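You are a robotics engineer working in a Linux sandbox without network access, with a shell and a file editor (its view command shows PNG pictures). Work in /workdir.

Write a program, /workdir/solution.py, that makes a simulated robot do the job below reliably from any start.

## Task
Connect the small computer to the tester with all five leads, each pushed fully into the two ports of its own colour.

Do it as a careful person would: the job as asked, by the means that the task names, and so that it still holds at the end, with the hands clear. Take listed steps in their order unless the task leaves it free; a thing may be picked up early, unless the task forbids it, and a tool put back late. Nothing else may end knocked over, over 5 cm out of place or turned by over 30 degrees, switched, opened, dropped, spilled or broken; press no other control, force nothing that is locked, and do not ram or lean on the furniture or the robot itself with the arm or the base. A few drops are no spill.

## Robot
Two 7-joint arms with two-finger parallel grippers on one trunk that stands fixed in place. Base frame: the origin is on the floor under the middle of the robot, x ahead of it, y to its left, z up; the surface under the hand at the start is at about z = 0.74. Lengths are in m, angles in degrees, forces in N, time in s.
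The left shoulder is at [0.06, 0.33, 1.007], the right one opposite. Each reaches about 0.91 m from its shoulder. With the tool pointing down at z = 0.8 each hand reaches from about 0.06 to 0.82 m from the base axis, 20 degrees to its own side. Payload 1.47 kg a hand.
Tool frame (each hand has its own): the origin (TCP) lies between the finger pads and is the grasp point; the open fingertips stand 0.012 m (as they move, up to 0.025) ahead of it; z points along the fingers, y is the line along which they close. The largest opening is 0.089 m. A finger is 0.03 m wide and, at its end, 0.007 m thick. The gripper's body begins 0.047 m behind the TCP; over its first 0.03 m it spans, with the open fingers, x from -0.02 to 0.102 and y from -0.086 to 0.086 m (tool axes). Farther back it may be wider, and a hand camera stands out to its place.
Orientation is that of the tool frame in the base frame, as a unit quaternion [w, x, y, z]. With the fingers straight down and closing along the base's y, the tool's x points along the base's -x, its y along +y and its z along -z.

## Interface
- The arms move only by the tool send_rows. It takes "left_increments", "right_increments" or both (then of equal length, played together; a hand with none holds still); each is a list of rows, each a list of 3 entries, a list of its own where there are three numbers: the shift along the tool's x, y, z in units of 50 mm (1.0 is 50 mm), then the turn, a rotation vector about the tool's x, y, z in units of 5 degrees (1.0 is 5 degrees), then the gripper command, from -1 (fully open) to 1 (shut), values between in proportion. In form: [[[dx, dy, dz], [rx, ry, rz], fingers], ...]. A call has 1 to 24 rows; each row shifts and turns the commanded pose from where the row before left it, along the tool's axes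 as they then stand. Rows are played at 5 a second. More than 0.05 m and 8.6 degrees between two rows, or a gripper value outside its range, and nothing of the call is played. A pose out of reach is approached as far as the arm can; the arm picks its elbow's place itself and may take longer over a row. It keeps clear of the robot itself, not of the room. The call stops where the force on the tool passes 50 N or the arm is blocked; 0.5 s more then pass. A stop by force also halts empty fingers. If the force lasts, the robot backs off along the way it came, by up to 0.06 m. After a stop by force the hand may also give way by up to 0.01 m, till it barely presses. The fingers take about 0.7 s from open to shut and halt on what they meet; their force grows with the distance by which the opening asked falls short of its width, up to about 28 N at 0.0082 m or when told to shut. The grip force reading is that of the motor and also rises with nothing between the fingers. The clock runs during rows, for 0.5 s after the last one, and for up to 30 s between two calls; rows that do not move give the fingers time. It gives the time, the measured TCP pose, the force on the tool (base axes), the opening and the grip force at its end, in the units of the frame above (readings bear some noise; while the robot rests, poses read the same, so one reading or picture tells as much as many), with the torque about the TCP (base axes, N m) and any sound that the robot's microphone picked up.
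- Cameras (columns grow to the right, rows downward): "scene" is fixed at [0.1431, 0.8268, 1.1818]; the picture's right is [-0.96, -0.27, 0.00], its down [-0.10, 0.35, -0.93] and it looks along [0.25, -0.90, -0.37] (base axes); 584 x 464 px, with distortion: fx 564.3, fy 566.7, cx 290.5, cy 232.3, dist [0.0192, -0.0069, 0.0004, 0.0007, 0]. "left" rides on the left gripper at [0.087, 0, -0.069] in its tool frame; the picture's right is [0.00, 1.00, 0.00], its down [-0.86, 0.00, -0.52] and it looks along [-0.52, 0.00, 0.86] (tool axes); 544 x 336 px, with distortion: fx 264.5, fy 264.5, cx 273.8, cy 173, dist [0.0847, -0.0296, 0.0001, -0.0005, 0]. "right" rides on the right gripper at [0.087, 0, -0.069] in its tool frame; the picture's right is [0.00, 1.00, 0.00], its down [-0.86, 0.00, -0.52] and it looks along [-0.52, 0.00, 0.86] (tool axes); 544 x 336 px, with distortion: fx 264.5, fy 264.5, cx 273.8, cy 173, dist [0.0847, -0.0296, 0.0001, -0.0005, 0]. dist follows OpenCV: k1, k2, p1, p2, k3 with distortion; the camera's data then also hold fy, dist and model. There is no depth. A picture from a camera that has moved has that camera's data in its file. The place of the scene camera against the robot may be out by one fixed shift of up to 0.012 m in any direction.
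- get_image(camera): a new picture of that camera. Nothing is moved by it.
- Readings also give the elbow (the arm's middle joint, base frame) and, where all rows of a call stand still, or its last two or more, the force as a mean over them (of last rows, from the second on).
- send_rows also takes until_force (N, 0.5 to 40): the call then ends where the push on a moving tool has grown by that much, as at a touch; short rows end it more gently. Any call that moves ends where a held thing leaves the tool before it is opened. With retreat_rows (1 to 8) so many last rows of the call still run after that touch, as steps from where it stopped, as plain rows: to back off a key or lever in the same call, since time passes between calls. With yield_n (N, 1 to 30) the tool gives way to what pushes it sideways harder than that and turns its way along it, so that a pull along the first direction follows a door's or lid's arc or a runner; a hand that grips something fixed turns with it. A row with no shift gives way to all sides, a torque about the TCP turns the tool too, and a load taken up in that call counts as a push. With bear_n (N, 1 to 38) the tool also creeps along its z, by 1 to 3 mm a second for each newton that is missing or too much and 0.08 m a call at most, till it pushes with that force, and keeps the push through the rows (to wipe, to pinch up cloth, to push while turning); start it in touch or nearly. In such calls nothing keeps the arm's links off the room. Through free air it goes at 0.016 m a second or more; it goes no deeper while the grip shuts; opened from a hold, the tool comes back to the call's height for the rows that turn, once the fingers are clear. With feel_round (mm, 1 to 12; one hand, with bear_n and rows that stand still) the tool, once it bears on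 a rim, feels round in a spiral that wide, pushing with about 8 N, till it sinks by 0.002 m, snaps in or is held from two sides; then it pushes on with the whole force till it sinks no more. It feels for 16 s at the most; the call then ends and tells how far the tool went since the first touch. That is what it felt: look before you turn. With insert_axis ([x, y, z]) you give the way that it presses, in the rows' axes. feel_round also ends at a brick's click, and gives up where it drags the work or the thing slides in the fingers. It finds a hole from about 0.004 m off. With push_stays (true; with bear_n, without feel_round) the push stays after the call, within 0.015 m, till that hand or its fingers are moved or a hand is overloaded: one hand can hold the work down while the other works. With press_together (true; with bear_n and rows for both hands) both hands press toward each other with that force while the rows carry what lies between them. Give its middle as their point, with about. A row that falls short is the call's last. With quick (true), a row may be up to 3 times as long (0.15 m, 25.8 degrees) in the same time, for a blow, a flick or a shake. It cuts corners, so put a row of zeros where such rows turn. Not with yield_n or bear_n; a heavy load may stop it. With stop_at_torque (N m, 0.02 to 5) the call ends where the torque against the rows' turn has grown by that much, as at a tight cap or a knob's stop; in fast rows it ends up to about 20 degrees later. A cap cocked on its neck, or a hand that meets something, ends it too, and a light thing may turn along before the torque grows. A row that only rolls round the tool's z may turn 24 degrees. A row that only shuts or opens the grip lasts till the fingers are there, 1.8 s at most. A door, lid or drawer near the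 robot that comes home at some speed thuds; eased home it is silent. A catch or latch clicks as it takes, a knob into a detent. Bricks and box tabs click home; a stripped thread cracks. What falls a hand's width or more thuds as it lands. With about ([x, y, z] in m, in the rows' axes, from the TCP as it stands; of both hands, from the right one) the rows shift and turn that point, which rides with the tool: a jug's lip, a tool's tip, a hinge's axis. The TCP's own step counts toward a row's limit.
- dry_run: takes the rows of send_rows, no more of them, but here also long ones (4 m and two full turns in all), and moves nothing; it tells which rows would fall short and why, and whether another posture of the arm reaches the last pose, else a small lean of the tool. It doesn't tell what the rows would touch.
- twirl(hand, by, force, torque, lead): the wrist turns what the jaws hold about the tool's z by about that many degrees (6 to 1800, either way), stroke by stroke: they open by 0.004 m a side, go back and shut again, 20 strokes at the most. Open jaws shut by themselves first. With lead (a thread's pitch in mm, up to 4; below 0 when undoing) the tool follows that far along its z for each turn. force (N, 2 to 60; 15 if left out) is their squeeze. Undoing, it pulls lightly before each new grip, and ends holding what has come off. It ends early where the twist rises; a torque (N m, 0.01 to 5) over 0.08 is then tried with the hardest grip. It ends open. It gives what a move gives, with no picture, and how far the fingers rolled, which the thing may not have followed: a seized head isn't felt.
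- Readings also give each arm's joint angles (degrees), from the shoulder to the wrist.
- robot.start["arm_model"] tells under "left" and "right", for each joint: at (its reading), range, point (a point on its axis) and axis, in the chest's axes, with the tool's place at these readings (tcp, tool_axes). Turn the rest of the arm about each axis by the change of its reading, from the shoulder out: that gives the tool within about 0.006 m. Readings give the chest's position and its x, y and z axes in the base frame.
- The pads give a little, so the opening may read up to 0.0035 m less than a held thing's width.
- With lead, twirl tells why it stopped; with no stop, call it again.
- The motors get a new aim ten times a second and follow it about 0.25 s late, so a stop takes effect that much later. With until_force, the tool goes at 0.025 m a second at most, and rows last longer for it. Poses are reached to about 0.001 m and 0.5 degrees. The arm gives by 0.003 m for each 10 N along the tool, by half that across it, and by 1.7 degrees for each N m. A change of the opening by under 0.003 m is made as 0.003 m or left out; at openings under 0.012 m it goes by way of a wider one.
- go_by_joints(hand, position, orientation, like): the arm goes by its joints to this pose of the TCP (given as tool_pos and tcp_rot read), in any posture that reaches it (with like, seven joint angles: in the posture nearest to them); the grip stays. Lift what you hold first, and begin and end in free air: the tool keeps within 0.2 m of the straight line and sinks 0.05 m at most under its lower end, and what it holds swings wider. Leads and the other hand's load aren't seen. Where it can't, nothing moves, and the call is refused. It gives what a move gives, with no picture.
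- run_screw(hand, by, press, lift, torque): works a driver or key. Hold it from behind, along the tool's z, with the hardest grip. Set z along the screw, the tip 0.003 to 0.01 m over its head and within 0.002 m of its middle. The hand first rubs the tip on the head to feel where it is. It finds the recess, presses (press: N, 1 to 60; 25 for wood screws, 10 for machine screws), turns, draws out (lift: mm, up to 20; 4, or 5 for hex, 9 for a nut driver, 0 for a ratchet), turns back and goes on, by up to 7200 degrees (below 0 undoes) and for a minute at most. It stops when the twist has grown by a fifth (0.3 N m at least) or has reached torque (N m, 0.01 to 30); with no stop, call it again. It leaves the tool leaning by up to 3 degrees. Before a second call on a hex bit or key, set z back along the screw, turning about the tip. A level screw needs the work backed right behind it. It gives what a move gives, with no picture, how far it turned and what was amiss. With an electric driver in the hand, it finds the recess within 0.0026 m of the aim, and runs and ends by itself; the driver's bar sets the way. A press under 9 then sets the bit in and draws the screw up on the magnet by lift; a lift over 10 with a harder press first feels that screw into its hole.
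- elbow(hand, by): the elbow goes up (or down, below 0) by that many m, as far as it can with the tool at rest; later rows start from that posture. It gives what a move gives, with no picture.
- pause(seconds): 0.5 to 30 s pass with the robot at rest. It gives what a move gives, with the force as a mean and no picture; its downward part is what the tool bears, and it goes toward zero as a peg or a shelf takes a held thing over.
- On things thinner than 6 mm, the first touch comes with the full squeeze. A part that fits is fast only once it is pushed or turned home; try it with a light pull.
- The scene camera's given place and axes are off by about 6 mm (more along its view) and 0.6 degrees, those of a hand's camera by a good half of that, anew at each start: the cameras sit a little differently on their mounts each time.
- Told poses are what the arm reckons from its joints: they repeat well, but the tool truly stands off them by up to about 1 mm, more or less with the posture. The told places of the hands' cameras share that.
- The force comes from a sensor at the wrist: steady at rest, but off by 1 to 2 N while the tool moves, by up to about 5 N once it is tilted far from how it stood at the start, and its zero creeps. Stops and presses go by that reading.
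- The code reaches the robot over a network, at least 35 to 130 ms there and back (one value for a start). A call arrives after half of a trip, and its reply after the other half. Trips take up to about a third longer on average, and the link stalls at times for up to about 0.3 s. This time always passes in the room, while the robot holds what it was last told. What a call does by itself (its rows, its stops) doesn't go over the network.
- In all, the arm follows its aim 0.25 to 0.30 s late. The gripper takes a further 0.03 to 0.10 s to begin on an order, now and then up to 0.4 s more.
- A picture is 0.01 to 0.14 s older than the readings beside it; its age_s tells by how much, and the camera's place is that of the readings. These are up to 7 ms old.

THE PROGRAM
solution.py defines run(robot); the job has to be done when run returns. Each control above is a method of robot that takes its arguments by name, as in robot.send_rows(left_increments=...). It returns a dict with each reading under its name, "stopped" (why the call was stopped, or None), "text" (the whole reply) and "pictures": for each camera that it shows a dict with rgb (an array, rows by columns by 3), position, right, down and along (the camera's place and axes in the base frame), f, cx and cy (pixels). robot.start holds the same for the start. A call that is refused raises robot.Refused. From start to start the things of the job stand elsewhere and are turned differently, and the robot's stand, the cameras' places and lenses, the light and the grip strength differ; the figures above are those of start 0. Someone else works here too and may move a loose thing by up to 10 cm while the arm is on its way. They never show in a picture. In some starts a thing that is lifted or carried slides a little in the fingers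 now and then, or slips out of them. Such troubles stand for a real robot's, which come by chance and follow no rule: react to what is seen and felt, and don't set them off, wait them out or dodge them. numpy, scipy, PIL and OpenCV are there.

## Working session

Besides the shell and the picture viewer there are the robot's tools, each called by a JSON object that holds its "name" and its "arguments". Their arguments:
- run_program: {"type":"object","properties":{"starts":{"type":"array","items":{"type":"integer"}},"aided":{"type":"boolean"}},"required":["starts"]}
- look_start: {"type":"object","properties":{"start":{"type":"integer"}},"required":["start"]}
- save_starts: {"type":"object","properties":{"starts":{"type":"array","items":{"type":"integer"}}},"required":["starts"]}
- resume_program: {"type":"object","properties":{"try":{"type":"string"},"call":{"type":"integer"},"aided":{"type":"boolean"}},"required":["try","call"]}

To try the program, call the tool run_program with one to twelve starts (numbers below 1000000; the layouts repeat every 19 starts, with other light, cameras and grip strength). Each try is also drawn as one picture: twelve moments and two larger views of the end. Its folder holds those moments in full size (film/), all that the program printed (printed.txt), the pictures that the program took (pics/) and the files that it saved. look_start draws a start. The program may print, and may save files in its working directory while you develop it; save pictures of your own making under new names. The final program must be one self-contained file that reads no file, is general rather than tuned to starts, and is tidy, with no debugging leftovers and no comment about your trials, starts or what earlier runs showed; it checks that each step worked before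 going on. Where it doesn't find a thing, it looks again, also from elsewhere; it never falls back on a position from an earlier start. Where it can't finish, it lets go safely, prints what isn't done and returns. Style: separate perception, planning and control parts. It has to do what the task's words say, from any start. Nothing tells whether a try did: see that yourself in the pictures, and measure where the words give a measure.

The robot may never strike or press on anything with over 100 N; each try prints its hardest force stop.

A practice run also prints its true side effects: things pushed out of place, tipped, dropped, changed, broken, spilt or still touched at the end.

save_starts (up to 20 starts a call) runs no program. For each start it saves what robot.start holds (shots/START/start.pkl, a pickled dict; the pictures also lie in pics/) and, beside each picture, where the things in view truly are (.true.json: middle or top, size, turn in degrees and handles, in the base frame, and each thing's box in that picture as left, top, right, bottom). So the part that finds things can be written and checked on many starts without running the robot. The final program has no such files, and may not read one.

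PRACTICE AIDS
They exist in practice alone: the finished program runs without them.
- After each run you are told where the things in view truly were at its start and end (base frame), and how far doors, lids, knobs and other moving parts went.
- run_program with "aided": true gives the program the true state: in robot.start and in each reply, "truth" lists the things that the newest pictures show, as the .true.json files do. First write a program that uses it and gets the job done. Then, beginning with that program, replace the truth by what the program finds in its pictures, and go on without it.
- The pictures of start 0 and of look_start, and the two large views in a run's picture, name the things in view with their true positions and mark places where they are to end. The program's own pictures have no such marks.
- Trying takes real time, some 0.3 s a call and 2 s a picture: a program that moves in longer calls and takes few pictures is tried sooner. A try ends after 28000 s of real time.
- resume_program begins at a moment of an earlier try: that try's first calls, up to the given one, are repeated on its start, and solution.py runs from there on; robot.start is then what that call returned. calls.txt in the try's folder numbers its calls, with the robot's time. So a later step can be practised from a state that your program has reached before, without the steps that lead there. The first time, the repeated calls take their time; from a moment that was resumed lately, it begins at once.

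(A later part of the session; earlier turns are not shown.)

```bash
cd /workdir; wc -l src/*.py; cat src/a_head.py src/g_arm.py
```

```text
  188 src/a_head.py
  107 src/b_view.py
  175 src/c_panel.py
  282 src/d_plug.py
  407 src/e_plan.py
  167 src/g_arm.py
  359 src/h_job.py
 1685 total
"""Connect the small computer to the tester with five coloured leads.

Each hand serves the device on its own side. Over and over it looks down at the
mat, picks the loose plug that is best placed, measures the plug in its fingers
and the port on the panel, and presses the plug home. A plug that cannot be
taken squarely is first moved to a clear spot. At the end every port is checked.

The file has four parts: facts and geometry, perception, planning, control.
"""
from collections import Counter
from dataclasses import dataclass, field, replace
from functools import lru_cache

import cv2
import numpy as np
from scipy.optimize import least_squares, linear_sum_assignment
from scipy.spatial.transform import Rotation

# ==============================================================================
# Facts and geometry (metres and radians)
# ==============================================================================

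MM = 1e-3
DEG = np.pi / 180
UP = np.array([0.0, 0.0, 1.0])
SIDE = {"left": 1, "right": -1}

TABLE_Z = 0.74
PORT_HEIGHT = 40 * MM
PORT_PITCH = 43 * MM
PATCH_WIDTH, PATCH_HEIGHT = 32.6 * MM, 26.8 * MM
CASE_WIDTH, CASE_DEPTH = 0.25, 0.18
TESTER_HEIGHT, COMPUTER_HEIGHT = 0.122, 0.080

BODY_LENGTH = 28 * MM
BOOT_LENGTH = 9 * MM
CORD_LENGTH = 0.44

MAX_OPENING = 0.0888
FINGER_REACH = 25.2 * MM
FINGER_HALF_WIDTH = 15 * MM
FINGER_THICKNESS = 7 * MM
FINGER_STEP = np.array([7.5, 10.2]) * MM  # a finger gets this much thicker, this far from its end
PAD_END, PAD_HALF_WIDTH = 11.3 * MM, 14.5 * MM
CAMERA_TILT = 31.14 * DEG
SHOULDER_X, SHOULDER_Y = 0.06, 0.33
WRIST_MIDDLE = 140 * DEG  # the hand's outward yaw in the middle of the wrist's range
EASY_JOINTS = [20, -15, 0, 115, 0, 80, -130]
ROW_TIME = 0.2


@dataclass(frozen=True)
class PlugKind:
    """The sizes of a plug: its coloured body, its metal tip and its cord."""

    width: float
    height: float
    tip_length: float
    tip_width: float
    tip_height: float
    cord: float
    is_round: bool


KINDS = {
    "red": PlugKind(11.6 * MM, 11.6 * MM, 10 * MM, 5.5 * MM, 5.5 * MM, 4.5 * MM, True),
    "yellow": PlugKind(14.5 * MM, 13 * MM, 13 * MM, 11.7 * MM, 8 * MM, 5 * MM, False),
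    "green": PlugKind(10.6 * MM, 10.6 * MM, 14 * MM, 3.5 * MM, 3.5 * MM, 3.5 * MM, True),
    "blue": PlugKind(20 * MM, 10 * MM, 9 * MM, 14 * MM, 4.5 * MM, 4.5 * MM, False),
    "white": PlugKind(15.8 * MM, 9 * MM, 9 * MM, 12 * MM, 4.5 * MM, 4 * MM, False),
}
COLOURS = tuple(KINDS)


@dataclass(frozen=True, eq=False)
class Pose:
    """A frame: its origin, and its axes as the columns of a matrix."""

    p: np.ndarray
    R: np.ndarray

    def __matmul__(self, other):
        return Pose(self.p + self.R @ other.p, self.R @ other.R)

    def inverse(self):
        return Pose(-self.R.T @ self.p, self.R.T)

    def apply(self, points):
        return np.asarray(points) @ self.R.T + self.p

    def shifted(self, offset):
        """The same frame, moved by an offset given in the base frame."""
        return Pose(self.p + offset, self.R)

    def advanced(self, x=0.0, y=0.0, z=0.0):
        """The same frame, moved along its own axes."""
        return Pose(self.apply([x, y, z]), self.R)

    @property
    def heading(self):
        """The yaw of the frame, taken from its y axis."""
        return np.arctan2(-self.R[0, 1], self.R[1, 1])


def turn(yaw=0.0, pitch=0.0, roll=0.0):
    """Axes with x pointing along yaw and raised by pitch, rolled about x."""
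    cy, sy, cp, sp = np.cos(yaw), np.sin(yaw), np.cos(pitch), np.sin(pitch)
    cr, sr = np.cos(roll), np.sin(roll)
    return (np.array([[cy, -sy, 0], [sy, cy, 0], [0, 0, 1]])
            @ np.array([[cp, 0, -sp], [0, 1, 0], [sp, 0, cp]])
            @ np.array([[1, 0, 0], [0, cr, -sr], [0, sr, cr]]))


def tool_axes(yaw=0.0, tilt=0.0, lean=0.0):
    """Fingers down with the camera behind them, tilted forward and leant sideways."""
    return turn(yaw, 0.0, lean) @ turn(0.0, tilt) @ np.diag([-1.0, 1.0, -1.0])


CAMERA_IN_TOOL = Pose(np.array([86.6, 0.0, -68.85]) * MM, turn(0.0, CAMERA_TILT) @ turn(90 * DEG))


def wrap(angle, middle=0.0):
    return (angle - middle + np.pi) % (2 * np.pi) - np.pi + middle


def ramp(value, zero, one):
    return np.clip((value - zero) / (one - zero), 0.0, 1.0)


def grid(*axes):
    """All combinations of the given coordinates, one per row."""
    return np.stack(np.meshgrid(*axes, indexing="ij"), -1).reshape(-1, len(axes))


def box_corners(low, high):
    return grid(*zip(low, high))


def finger_solids(opening):
    """The convex parts of both fingers and their links, as corners in the tool frame."""
    drawn_in = 12 * (opening / MAX_OPENING) ** 2
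    parts = [box_corners([-15, 0, -12], [15, 7, 25]), box_corners([-12, 6, -20], [12, 14, 15]),
             np.r_[grid([-14, 14], [0, 17], [-16]), grid([-9, 9], [-4, 53], [-38])],
             box_corners([-9, 0, -62], [9, 53, -38])]
    return [(part + [0, opening / 2 / MM, -drawn_in]) * [MM, side * MM, MM]
            for part in parts for side in (1, -1)]


@dataclass
class Panel:
    """A device's port panel. Its frame sits on the middle port, x pointing in."""

    place: np.ndarray  # x, y, z, yaw
    colours: tuple  # from the robot's right to its left
    height: float
    seated: set = field(default_factory=set)

    @property
    def pose(self):
        return Pose(self.place[:3], turn(self.place[3]))

    def port(self, colour):
        return self.pose.advanced(y=(self.colours.index(colour) - 2) * PORT_PITCH)

    def case(self):
        """The low and high corners of the device in the panel's frame."""
        return (np.array([0.0, -CASE_WIDTH / 2, -PORT_HEIGHT]),
                np.array([CASE_DEPTH, CASE_WIDTH / 2, self.height - PORT_HEIGHT]))


@dataclass
class Plug:
    """A plug. Its frame sits in the middle of the body's front, x toward the tip."""

    colour: str
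    pose: Pose
    score: float = 1.0
    cord: np.ndarray = None  # points along its cord as far as it was seen

    @property
    def kind(self):
        return KINDS[self.colour]

    @property
    def middle(self):
        return self.pose.apply([-BODY_LENGTH / 2, 0.0, 0.0])



# ==============================================================================
# Control
# ==============================================================================

class Setback(Exception):
    """A step did not work out; the job goes on from a safe posture."""


class Arm:
    """One arm with its gripper and its camera. aim is the pose that it was last told."""

    def __init__(self, robot, hand):
        self.robot, self.hand, self.side = robot, hand, SIDE[hand]
        self.mount = np.zeros(6)
        self.opening = MAX_OPENING
        self.reading_offset = np.zeros(3)
        self._read(robot.start)
        self.first_view = self._view(robot.start)

    def _read(self, reply):
        w, x, y, z = reply[f"{self.hand}_tcp_rot"]
        self.pose = Pose(np.array(reply[f"{self.hand}_tool_pos"]) + self.reading_offset,
                         Rotation.from_quat([x, y, z, w]).as_matrix())
        self.force = np.array(reply[f"{self.hand}_force"], float)
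        self.width = reply[f"{self.hand}_width"]
        self.joints = list(reply[f"{self.hand}_joint angles"])
        self.text = reply["text"]

    def _view(self, reply):
        """A picture tells the tool's pose more finely than the readings do."""
        view = View(reply["pictures"][self.hand], self.mount, self.width)
        self.reading_offset = self.reading_offset + view.tool.p - self.pose.p
        self.aim = self.pose = view.tool
        return view

    def _send(self, poses, **options):
        """Play one row for each pose. Returns why the last one was not reached, if it was not."""
        fingers = float(np.clip(1 - 2 * self.opening / MAX_OPENING, -1, 1))
        rows = []
        for before, after in zip([self.aim] + poses, poses):
            step = before.inverse() @ after
            spin = Rotation.from_matrix(step.R).as_rotvec()
            rows.append([np.round(step.p / 0.05, 6).tolist(),
                         np.round(spin / (5 * DEG), 6).tolist(), fingers])
        try:
            reply = self.robot.send_rows(**{f"{self.hand}_increments": rows}, **options)
        except self.robot.Refused as refusal:
            return f"refused: {refusal}"
        self._read(reply)
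        short = "out of reach" in self.text and np.linalg.norm(self.pose.p - poses[-1].p) > 4 * MM
        stopped = reply["stopped"] or ("out of reach" if short else None)
        self.aim = self.pose if stopped or "bear_n" in options else poses[-1]
        return stopped

    @property
    def holds_something(self):
        return self.opening == 0 and self.width > 1 * MM

    @property
    def heard_snap(self):
        return any(line.startswith("heard") and "snap" in line for line in self.text.splitlines())

    def look(self):
        return self._view(self.robot.get_image(camera=self.hand))

    def set_opening(self, opening):
        if opening != self.opening:
            self.opening = opening
            self._send([self.aim])

    def travel(self, *legs, **options):
        """Follow legs, each a pose and a speed. Returns why the arm stopped early, if it did."""
        poses = [self.aim]
        for end, speed in legs:
            if not np.allclose(np.c_[poses[-1].p, poses[-1].R], np.c_[end.p, end.R], atol=2e-4):
                poses += between(poses[-1], end, self.side, speed * ROW_TIME)
        poses = poses[1:] + poses[1:][-1:]
        for first in range(0, len(poses), 24):
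            stopped = self._send(poses[first:first + 24], **options)
            if stopped:
                return stopped
        return None

    def move(self, *waypoints, speed=0.22, **options):
        """Pass through waypoints on a way that has to be free."""
        stopped = self.travel(*((pose, speed) for pose in waypoints), **options)
        if stopped:
            raise Setback(f"the {self.hand} arm fell short: {stopped}")

    def fly(self, pose):
        """Go to a pose, crossing above everything on the table."""
        self.move(*way_over(self.aim, pose))

    def fly_near(self, pose):
        """Fly as near to a pose as the arm can get."""
        self.travel(*((waypoint, 0.22) for waypoint in way_over(self.aim, pose)))

    def look_from(self, pose, opening):
        self.opening = opening
        self.fly_near(pose)
        return self.look()

    def park(self):
        self.fly_near(parking_pose(self.side))

    def lower(self, pose, start=20 * MM):
        """Come down on a pose along the fingers, gently. Returns how far short a touch ended it."""
        self.move(pose.advanced(z=-start))
        self.travel((pose.advanced(z=-6 * MM), 0.025), (pose, 0.01), until_force=4)
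        return (pose.p - self.aim.p) @ pose.R[:, 2]

    def rise(self):
        """Draw the fingers back, go up to the safe height and shut them."""
        if self.aim.p[2] < SAFE_Z - 30 * MM:
            back = self.aim.advanced(z=-30 * MM)
            self.travel((back, 0.06), (raised(back, SAFE_Z), 0.12))
        self.set_opening(0.0)

    def push(self, axes, tare):
        """Push along the x of axes in small steps, yielding to side forces, until a snap is heard.

        Gives up at a force that would shove the device away. Tells whether it snapped.
        """
        hard_steps = 0
        for _ in range(30):
            snapped, load = self.heard_snap, axes.T @ (self.force - tare)
            hard_steps += -load[0] > 18
            if not snapped and (-load[0] > 22 or hard_steps > 3):
                break
            step = axes @ [1.2, 0.1 * load[1], 0.2 * load[2]] * MM
            if self._send([self.aim.shifted(step)] * 2) or snapped:
                return snapped
        return False

    def pull(self, way, tare):
        """Pull in steps until nothing has held back for a while. Tells whether it came free."""
        slack_steps = -3
        for _ in range(26):
            stopped = self.travel((self.aim.shifted(12 * MM * way), 0.025), until_force=15)
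            load = np.linalg.norm(self.force - tare)
            slack_steps = slack_steps + 1 if load < 2.5 else 0
            if stopped or load > 20 or not self.holds_something or slack_steps > 3:
                break
        return slack_steps > 3

    def feel_for_hole(self, direction):
        self._send([self.aim] * 4, bear_n=10, feel_round=4,
                   insert_axis=(self.aim.R.T @ direction).tolist())

    def ease_off(self, tare):
        """Take the load off the arm, so that it does not spring when the fingers open."""
        self.travel((self.aim.shifted((self.force - tare) * 0.4 * MM), 0.04))

    def unwind(self):
        """Change to an easy posture if the joints are wound up."""
        if self.joints[6] > 100 or abs(self.joints[0]) > 100 or abs(self.joints[2]) > 90:
            self.travel((raised(self.aim, 1.0), 0.22))
            x, y, z, w = Rotation.from_matrix(self.aim.R).as_quat()
            try:
                self._read(self.robot.go_by_joints(hand=self.hand, position=self.aim.p.tolist(),
                                                   orientation=[w, x, y, z], like=EASY_JOINTS))
            except self.robot.Refused:
                return
            self.aim = self.pose
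```

```bash
cd /workdir; cat src/h_job.py
```

```text
class Worker:
    """One arm with the device on its side. The other arm keeps out of its way, or lends a hand."""

    MAX_STEPS, MAX_TRIES = 30, 10

    def __init__(self, arm, other_arm, panel, panels):
        self.arm, self.other_arm, self.side = arm, other_arm, arm.side
        self.panel, self.panels = panel, panels
        self.tried = {colour: [] for colour in COLOURS}
        self.tries, self.misses, self.rolls = Counter(), Counter(), Counter()
        self.views, self.plugs, self.false_spots = [], [], []

    # ---- The job, step by step -----------------------------------------------

    def repeat(self, step, limit):
        """Do a step again and again while it finds work. Returns how often it did."""
        self.other_arm.park()
        for count in range(limit):
            try:
                if not step():
                    return count
            except Setback as setback:
                print(setback)
                self.let_go()
        return limit

    def calibrate(self):
        """Measure the camera's mount and the panel's place together. Tells whether to do it again."""
        self.arm.robot.tag = "cal"  #DEV
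        views = [self.arm.look_from(pose, MAX_OPENING)
                 for pose in calibration_poses(self.panel, self.side)]
        mount, place, share = fit_mount(views, self.panel)
        note(self, f"calibrated {share:.2f}")  #DEV
        if share < 0.45:
            self.check_panel()
            return True
        self.arm.mount, self.panel.place = mount, on_table(place)
        views[0].camera = views[0].mounted(mount)
        self.panel.height = case_height(views[0], self.panel)
        return False

    def free_a_cord(self):
        """Peel a cord out from under the device. Tells whether there was one."""
        for view, plug in self.survey(COLOURS):
            point = caught_at(plug, self.panel)
            if point is not None and is_own_end(plug, self.side, self.panels):
                grasp = cheapest(pinches(view, clutter_map(view, plug), plug), self.side,
                                 self.panels, self.tried[plug.colour])
                if grasp:
                    self.peel(grasp, point)
                    return True
        return False

    def connect_a_plug(self):
        """Check the ports and take one step toward filling them. Tells whether there was work."""
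        self.arm.unwind()
        gaps = self.check_panel()
        waiting = [colour for colour in self.panel.colours[::self.side]
                   if colour not in self.panel.seated and self.tries[colour] < self.MAX_TRIES]
        if not waiting:
            return False
        loose = [colour for colour in waiting if np.isfinite(gaps[colour])]
        if loose:
            self.tries[loose[0]] += 1
            self.press_home(loose[0], gaps[loose[0]])
            return True
        options = [best_grasp(view, plug, self.side, self.panels, self.tried[plug.colour])
                   for view, plug in self.survey(waiting)]
        grasps = [grasp for grasp in options if grasp]
        note(self, "survey", len(self.views), [f"{p.colour[0]}{p.score:.1f}" + (f"{g.style[:2]}{g.cost:.0f}" if g else "NO") for p, g in zip(self.plugs, options)])  #DEV
        if not grasps:
            self.tries.update(3 * waiting)
            raise Setback(f"no way is seen to take these plugs: {', '.join(waiting)}")
        grasp = next_grasp(grasps, self.panel, self.side, self.panels)
        self.tries[grasp.plug.colour] += 1
        self.handle(grasp)
        return True

    def handle(self, grasp):
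        """Seat a plug if it can be held squarely; otherwise make it lie better."""
        colour = grasp.plug.colour
        if grasp.style == "square":
            grasp = self.look_closer(grasp)
        note(self, "DO", colour, grasp.style, f"cost {grasp.cost:.0f} slide {np.linalg.norm(grasp.slide) / MM:.0f} at", np.round(grasp.plug.middle[:2] / MM), round(grasp.plug.pose.heading / DEG))  #DEV
        self.reach(grasp)
        if grasp.style != "rake":
            held, kind = self.grip(grasp), grasp.plug.kind
            if grasp.style == "pinch":
                self.move_aside(grasp.plug, held)
            elif not kind.is_round and abs(self.arm.width - kind.height) < 0.8 * MM:
                self.roll_over(grasp.plug, held)
            elif abs(self.arm.width - kind.width) > 1.2 * MM:
                self.arm.robot.tag = "bad " + colour; self.arm.look()  #DEV
                raise Setback(f"the fingers do not hold the {colour} plug squarely"
                              f" ({self.arm.width / MM:.1f})"  #DEV
                              )
            elif not self.seat(colour, held):
                self.tried[colour] = []
                self.move_aside(grasp.plug, held)
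        self.let_go()

    # ---- Looking -------------------------------------------------------------

    def check_panel(self):
        """See where the panel stands and which plugs sit in it. Returns the gap at each port."""
        panel, readings = self.panel, []
        for pose in inspection_poses(panel, self.side) + panel_search_poses(self.side):
            self.arm.robot.tag = "inspect"  #DEV
            view = self.arm.look_from(pose, MAX_OPENING)
            place = track_panel(view, panel, 2 * PANEL_EDGES)
            if place is not None:
                if np.linalg.norm(place[:2] - panel.place[:2]) > 2.5 * MM: note(self, "panel moved", (place - panel.place) * [1e3, 1e3, 1e3, 57.3])  #DEV
                panel.place = place
                readings.append([port_gap(view, panel, colour) for colour in COLOURS])
                gaps = dict(zip(COLOURS, np.median(readings, axis=0)))
                if len(readings) == 3 or all(gap < SEATED_GAP if colour in panel.seated
                                             else np.isinf(gap) for colour, gap in gaps.items()):
                    break
                note(self, "odd gaps", np.array(readings[-1]) / MM, panel.seated)  #DEV
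        if not readings:
            raise Setback(f"the {self.arm.hand} hand does not see its panel")
        panel.seated = {colour for colour in panel.seated if gaps[colour] < SEATED_GAP}
        return gaps

    def survey(self, colours):
        """Look over the mat. Returns a view and a plug for each of the colours that is found."""
        best, self.views = {}, []
        for pose in survey_poses(self.panel, self.side):
            self.arm.robot.tag = "over"  #DEV
            view = self.arm.look_from(pose, 0.0)
            self.views.append(view)
            for plug in find_plugs(view, self.panels, colours):
                doubted = any(np.linalg.norm(plug.middle - spot) < 15 * MM for spot in self.false_spots)
                rank = plug.score - 0.2 * doubted - 0.3 * (not is_own_end(plug, self.side, self.panels))
                if plug.colour not in best or rank > best[plug.colour][0]:
                    best[plug.colour] = rank, view, plug
            sure = sum(rank > SURE_SCORE for rank, _, _ in best.values())
            if sure == len(colours) and len(self.views) > 1:
                break
        sightings = [best[colour][1:] for colour in colours if colour in best]
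        self.plugs = [plug for _, plug in sightings]
        for plug in self.plugs:
            plug.cord = trace_cord(self.views, plug, self.panels)
        return sightings

    def look_closer(self, grasp):
        """Measure a plug from just above it and plan the square grasp anew."""
        plug, tried = grasp.plug, self.tried[grasp.plug.colour]
        self.arm.robot.tag = "close " + plug.colour  #DEV
        view = self.arm.look_from(close_look_pose(grasp.tool, grasp.opening, self.panels),
                                  grasp.opening)
        yaws = plug.pose.heading + np.r_[-20:21:10, 160:201:20] * DEG
        found = locate_on_mat(view, plug.colour, plug.middle, yaws, 12 * MM,
                              hidden_mask(view, self.panels))
        if found.score < LIKELY_SCORE:
            self.false_spots.append(plug.middle)
            tried.append(grasp)
            raise Setback(f"the {plug.colour} plug is not where it was seen")
        found.cord = plug.cord
        closer = cheapest(square_grasps(view, clutter_map(view, found), found), self.side,
                          self.panels, tried)
        if closer is None:
            tried.append(grasp)
            raise Setback(f"there is no room for the hand at the {plug.colour} plug")
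        return closer

    def sight_port(self, colour):
        self.arm.robot.tag = "AB " + colour  #DEV
        place = track_panel(self.arm.look(), self.panel, PANEL_EDGES)
        if place is not None and np.linalg.norm(place[:2] - self.panel.place[:2]) > 2.5 * MM: note(self, "panel moved", (place - self.panel.place) * [1e3, 1e3, 1e3, 57.3])  #DEV
        if place is not None:
            self.panel.place = place
        else: note(self, "panel unseen")  #DEV
        return self.panel.port(colour)

    # ---- Handling leads on the mat -------------------------------------------

    def reach(self, grasp):
        """Land the fingers on the mat and slide them to where the grasp ends."""
        arm, above = self.arm, grasp.landing.advanced(z=-0.07)
        self.tried[grasp.plug.colour].append(grasp)
        if grasp.style == "square" and abs(wrap(arm.aim.heading - above.heading)) < 30 * DEG:
            arm.set_opening(grasp.opening)
            arm.move(above)
        else:
            arm.opening = grasp.opening
            arm.fly(above)
        short = arm.lower(grasp.landing)
        if short > 2 * MM: note(self, f"short {short / MM:.1f}")  #DEV
        if short > 5 * MM:
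            raise Setback(f"something is in the way at the {grasp.plug.colour} plug")
        if grasp.slide.any():
            self.drag(arm.aim.shifted(grasp.slide))

    def drag(self, *waypoints):
        """Move a lead along, giving up if it is held back."""
        self.arm.move(*waypoints, speed=0.06, until_force=9)

    def grip(self, grasp):
        """Shut the fingers on a lead. Returns the plug's pose in the tool frame."""
        arm, plug = self.arm, grasp.plug
        arm.set_opening(0.0)
        if grasp.style == "pinch": note(self, f"pinch w {arm.width / MM:.1f}")  #DEV
        if not arm.holds_something:
            raise Setback(f"the fingers missed the {plug.colour} lead")
        if grasp.style == "square":
            return centred_in_hand(arm.pose, plug)
        return arm.pose.inverse() @ plug.pose

    def carry(self, end, held):
        arm, width = self.arm, self.arm.width
        self.drag(*carrying_way(arm.aim, end, self.side, held, self.panels))
        if arm.width < width - 1.5 * MM:
            raise Setback("the lead slipped out of the fingers")

    def move_aside(self, plug, held, **options):
        """Bring a held plug over a clear place near where it lay."""
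        others = [other for other in self.plugs if other.colour != plug.colour]
        place = clear_place(self.views, plug, others, self.side, self.panels, **options)
        note(self, "aside", np.round((place.p - plug.pose.p)[:2] / MM))  #DEV
        self.carry((place @ held.inverse()).shifted(UP * 25 * MM), held)

    def roll_over(self, plug, held):
        """Tip a plug that lies on its narrow side onto a broad one."""
        note(self, "ROLL", plug.colour)  #DEV
        self.tried[plug.colour] = []
        self.move_aside(plug, held)

    def let_go(self):
        """Set down whatever the fingers hold, and rise with them empty."""
        arm = self.arm
        for _ in range(3):
            if arm.holds_something:
                floor = setting_down(arm.aim, arm.width + 8 * MM, self.panels)
                arm.travel((raised(floor, arm.aim.p[2]), 0.025), until_force=9)
                arm.travel((Pose(arm.aim.p * [1, 1, 0] + floor.p * UP, arm.aim.R), 0.025), until_force=4)
                roomy = hand_clearance(arm.aim, arm.width + 20 * MM, self.panels) > 0
                arm.set_opening(arm.width + (20 if roomy else 8) * MM)
            arm.rise()
            if not arm.holds_something:
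                return
            note(self, "still holding")  #DEV

    def peel(self, grasp, point):
        """Pull a caught cord out while the other hand keeps the device from following."""
        arm, helper, plug = self.arm, self.other_arm, grasp.plug
        note(self, "PEEL", plug.colour, f"cost {grasp.cost:.0f}", np.round(point[:2] / MM))  #DEV
        self.reach(grasp)
        held, inward, steady = self.grip(grasp), self.panel.pose.R[:, 0], steadying_pose(self.panel)
        start, way = peeling(arm.aim, point, self.panel, self.side, self.panels)
        try:
            helper.opening = 0.0
            helper.fly(steady.shifted(-18 * MM * inward))
            helper.travel((steady.shifted(12 * MM * inward), 0.025), until_force=5)
            helper.travel((helper.aim.shifted(3 * MM * (inward + UP)), 0.025))
            tare = arm.force
            arm.travel((arm.aim.shifted(10 * MM * UP), 0.025), (start, 0.025), until_force=15)
            freed = arm.pull(way, tare)
        finally:
            arm.travel((arm.aim.shifted(-5 * MM * way), 0.025))
            helper.travel((helper.aim.shifted(-20 * MM * inward), 0.05))
            helper.park()
        if not freed:
            raise Setback(f"the {plug.colour} cord has not come free")
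        self.tried[plug.colour] = []
        moved = (arm.aim.p - grasp.tool.p) * [1, 1, 0]
        self.move_aside(replace(plug, pose=plug.pose.shifted(moved)), held)
        self.let_go()

    # ---- Plugging in ---------------------------------------------------------

    def seat(self, colour, held):
        """Bring a held plug to its port and push it in. Tells whether it went home."""
        arm, kind, port = self.arm, KINDS[colour], self.panel.port(colour)
        for gap, above in ((80 * MM, 40 * MM), (38 * MM, 0.0)):
            self.carry(before_port(port, kind, held, gap, above), held)
            port = self.sight_port(colour)
        arm.move(before_port(port, kind, held, 22 * MM), speed=0.05)
        home, inward, tare = port @ held.inverse(), port.R[:, 0], arm.force
        arm.travel((before_port(port, kind, held, 3 * MM), 0.025),
                   (home.shifted(-inward * 6 * MM), 0.012), until_force=8)
        if self.misses[colour] % 3 == 2:
            arm.feel_for_hole(inward)
        return self.push_in(colour, held, tare)

    def press_home(self, colour, gap):
        """Take hold of a plug that hangs in its port and push it the rest of the way."""
        arm, kind = self.arm, KINDS[colour]
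        note(self, "PRESS", colour, gap / MM)  #DEV
        lying = Plug(colour, lying_pose([0.0, 0.0, TABLE_Z + kind.height / 2], 0.0))
        held = square_pose(lying, kind.width).inverse() @ lying.pose
        tool = self.panel.port(colour).advanced(x=-max(gap, 0.0)) @ held.inverse()
        arm.opening = kind.width + 8 * MM
        arm.fly(tool.advanced(z=-40 * MM))
        if arm.lower(tool) > 3 * MM:
            raise Setback(f"something is in the way at the {colour} port")
        tare = arm.force
        arm.set_opening(0.0)
        self.push_in(colour, held, tare)
        self.let_go()

    def push_in(self, colour, held, tare):
        """Push a held plug on. Let go of it if it snaps in; otherwise draw it back."""
        arm, kind, port = self.arm, KINDS[colour], self.panel.port(colour)
        snapped = arm.push(port.R, tare)
        note(self, "home" if snapped else "STUCK", np.round(port.R.T @ (arm.pose.p - (port @ held.inverse()).p) / MM, 1), np.round(port.R.T @ (arm.force - tare)))  #DEV
        arm.ease_off(tare)
        if snapped:
            self.panel.seated.add(colour)
            arm.set_opening(kind.width + 7 * MM)
            arm.travel((arm.aim.shifted(-6 * MM * port.R[:, 0]), 0.04))
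        else:
            self.misses[colour] += 1
            arm.move(arm.aim.shifted(-(kind.tip_length + 25 * MM) * port.R[:, 0]), speed=0.03)
        return snapped


def find_devices(arms):
    """Look round until both panels are found. Returns them from left to right."""
    panels = []

    def search(view):
        for panel in find_panels(view):
            place, agreeing = fit_panel(view, panel, 5 * MM)
            known = any(np.linalg.norm(place[:2] - other.place[:2]) < 0.15 for other in panels)
            if agreeing > 35 and not known:
                panels.append(replace(panel, place=place))

    for arm in arms:
        search(arm.first_view)
        arm.unwind()
    for poses in zip(*(panel_search_poses(arm.side) for arm in arms)):
        for arm, pose in zip(arms, poses):
            if len(panels) < 2:
                arm.robot.tag = "search"  #DEV
                search(arm.look_from(pose, MAX_OPENING))
    return sorted(panels[:2], key=lambda panel: -panel.place[1])


def run(robot):
    left, right = Arm(robot, "left"), Arm(robot, "right")
    panels = find_devices([left, right])
    if len(panels) < 2:
        print("Not done: the two port panels were not found, so no lead is connected.")
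        return
    workers = [Worker(left, right, panels[0], panels), Worker(right, left, panels[1], panels)]
    for worker in workers:
        worker.repeat(worker.calibrate, 3)
    robot.log.append(dict(tag="state", panels=[(p.place.copy(), p.colours, p.height) for p in panels], mounts=[left.mount, right.mount]))  #DEV
    for worker in reversed(workers):
        worker.repeat(worker.free_a_cord, 5)
    for turn_number, worker in enumerate(4 * workers):
        if worker.repeat(worker.connect_a_plug, Worker.MAX_STEPS) == 0 and turn_number > 0:
            break
    left.park()
    right.park()
    missing = [f"{colour} at the {'tester' if panel.height == TESTER_HEIGHT else 'computer'}"
               for panel in panels for colour in COLOURS if colour not in panel.seated]
    print(f"Not plugged in: {', '.join(missing)}." if missing else "All five leads are connected.")
```

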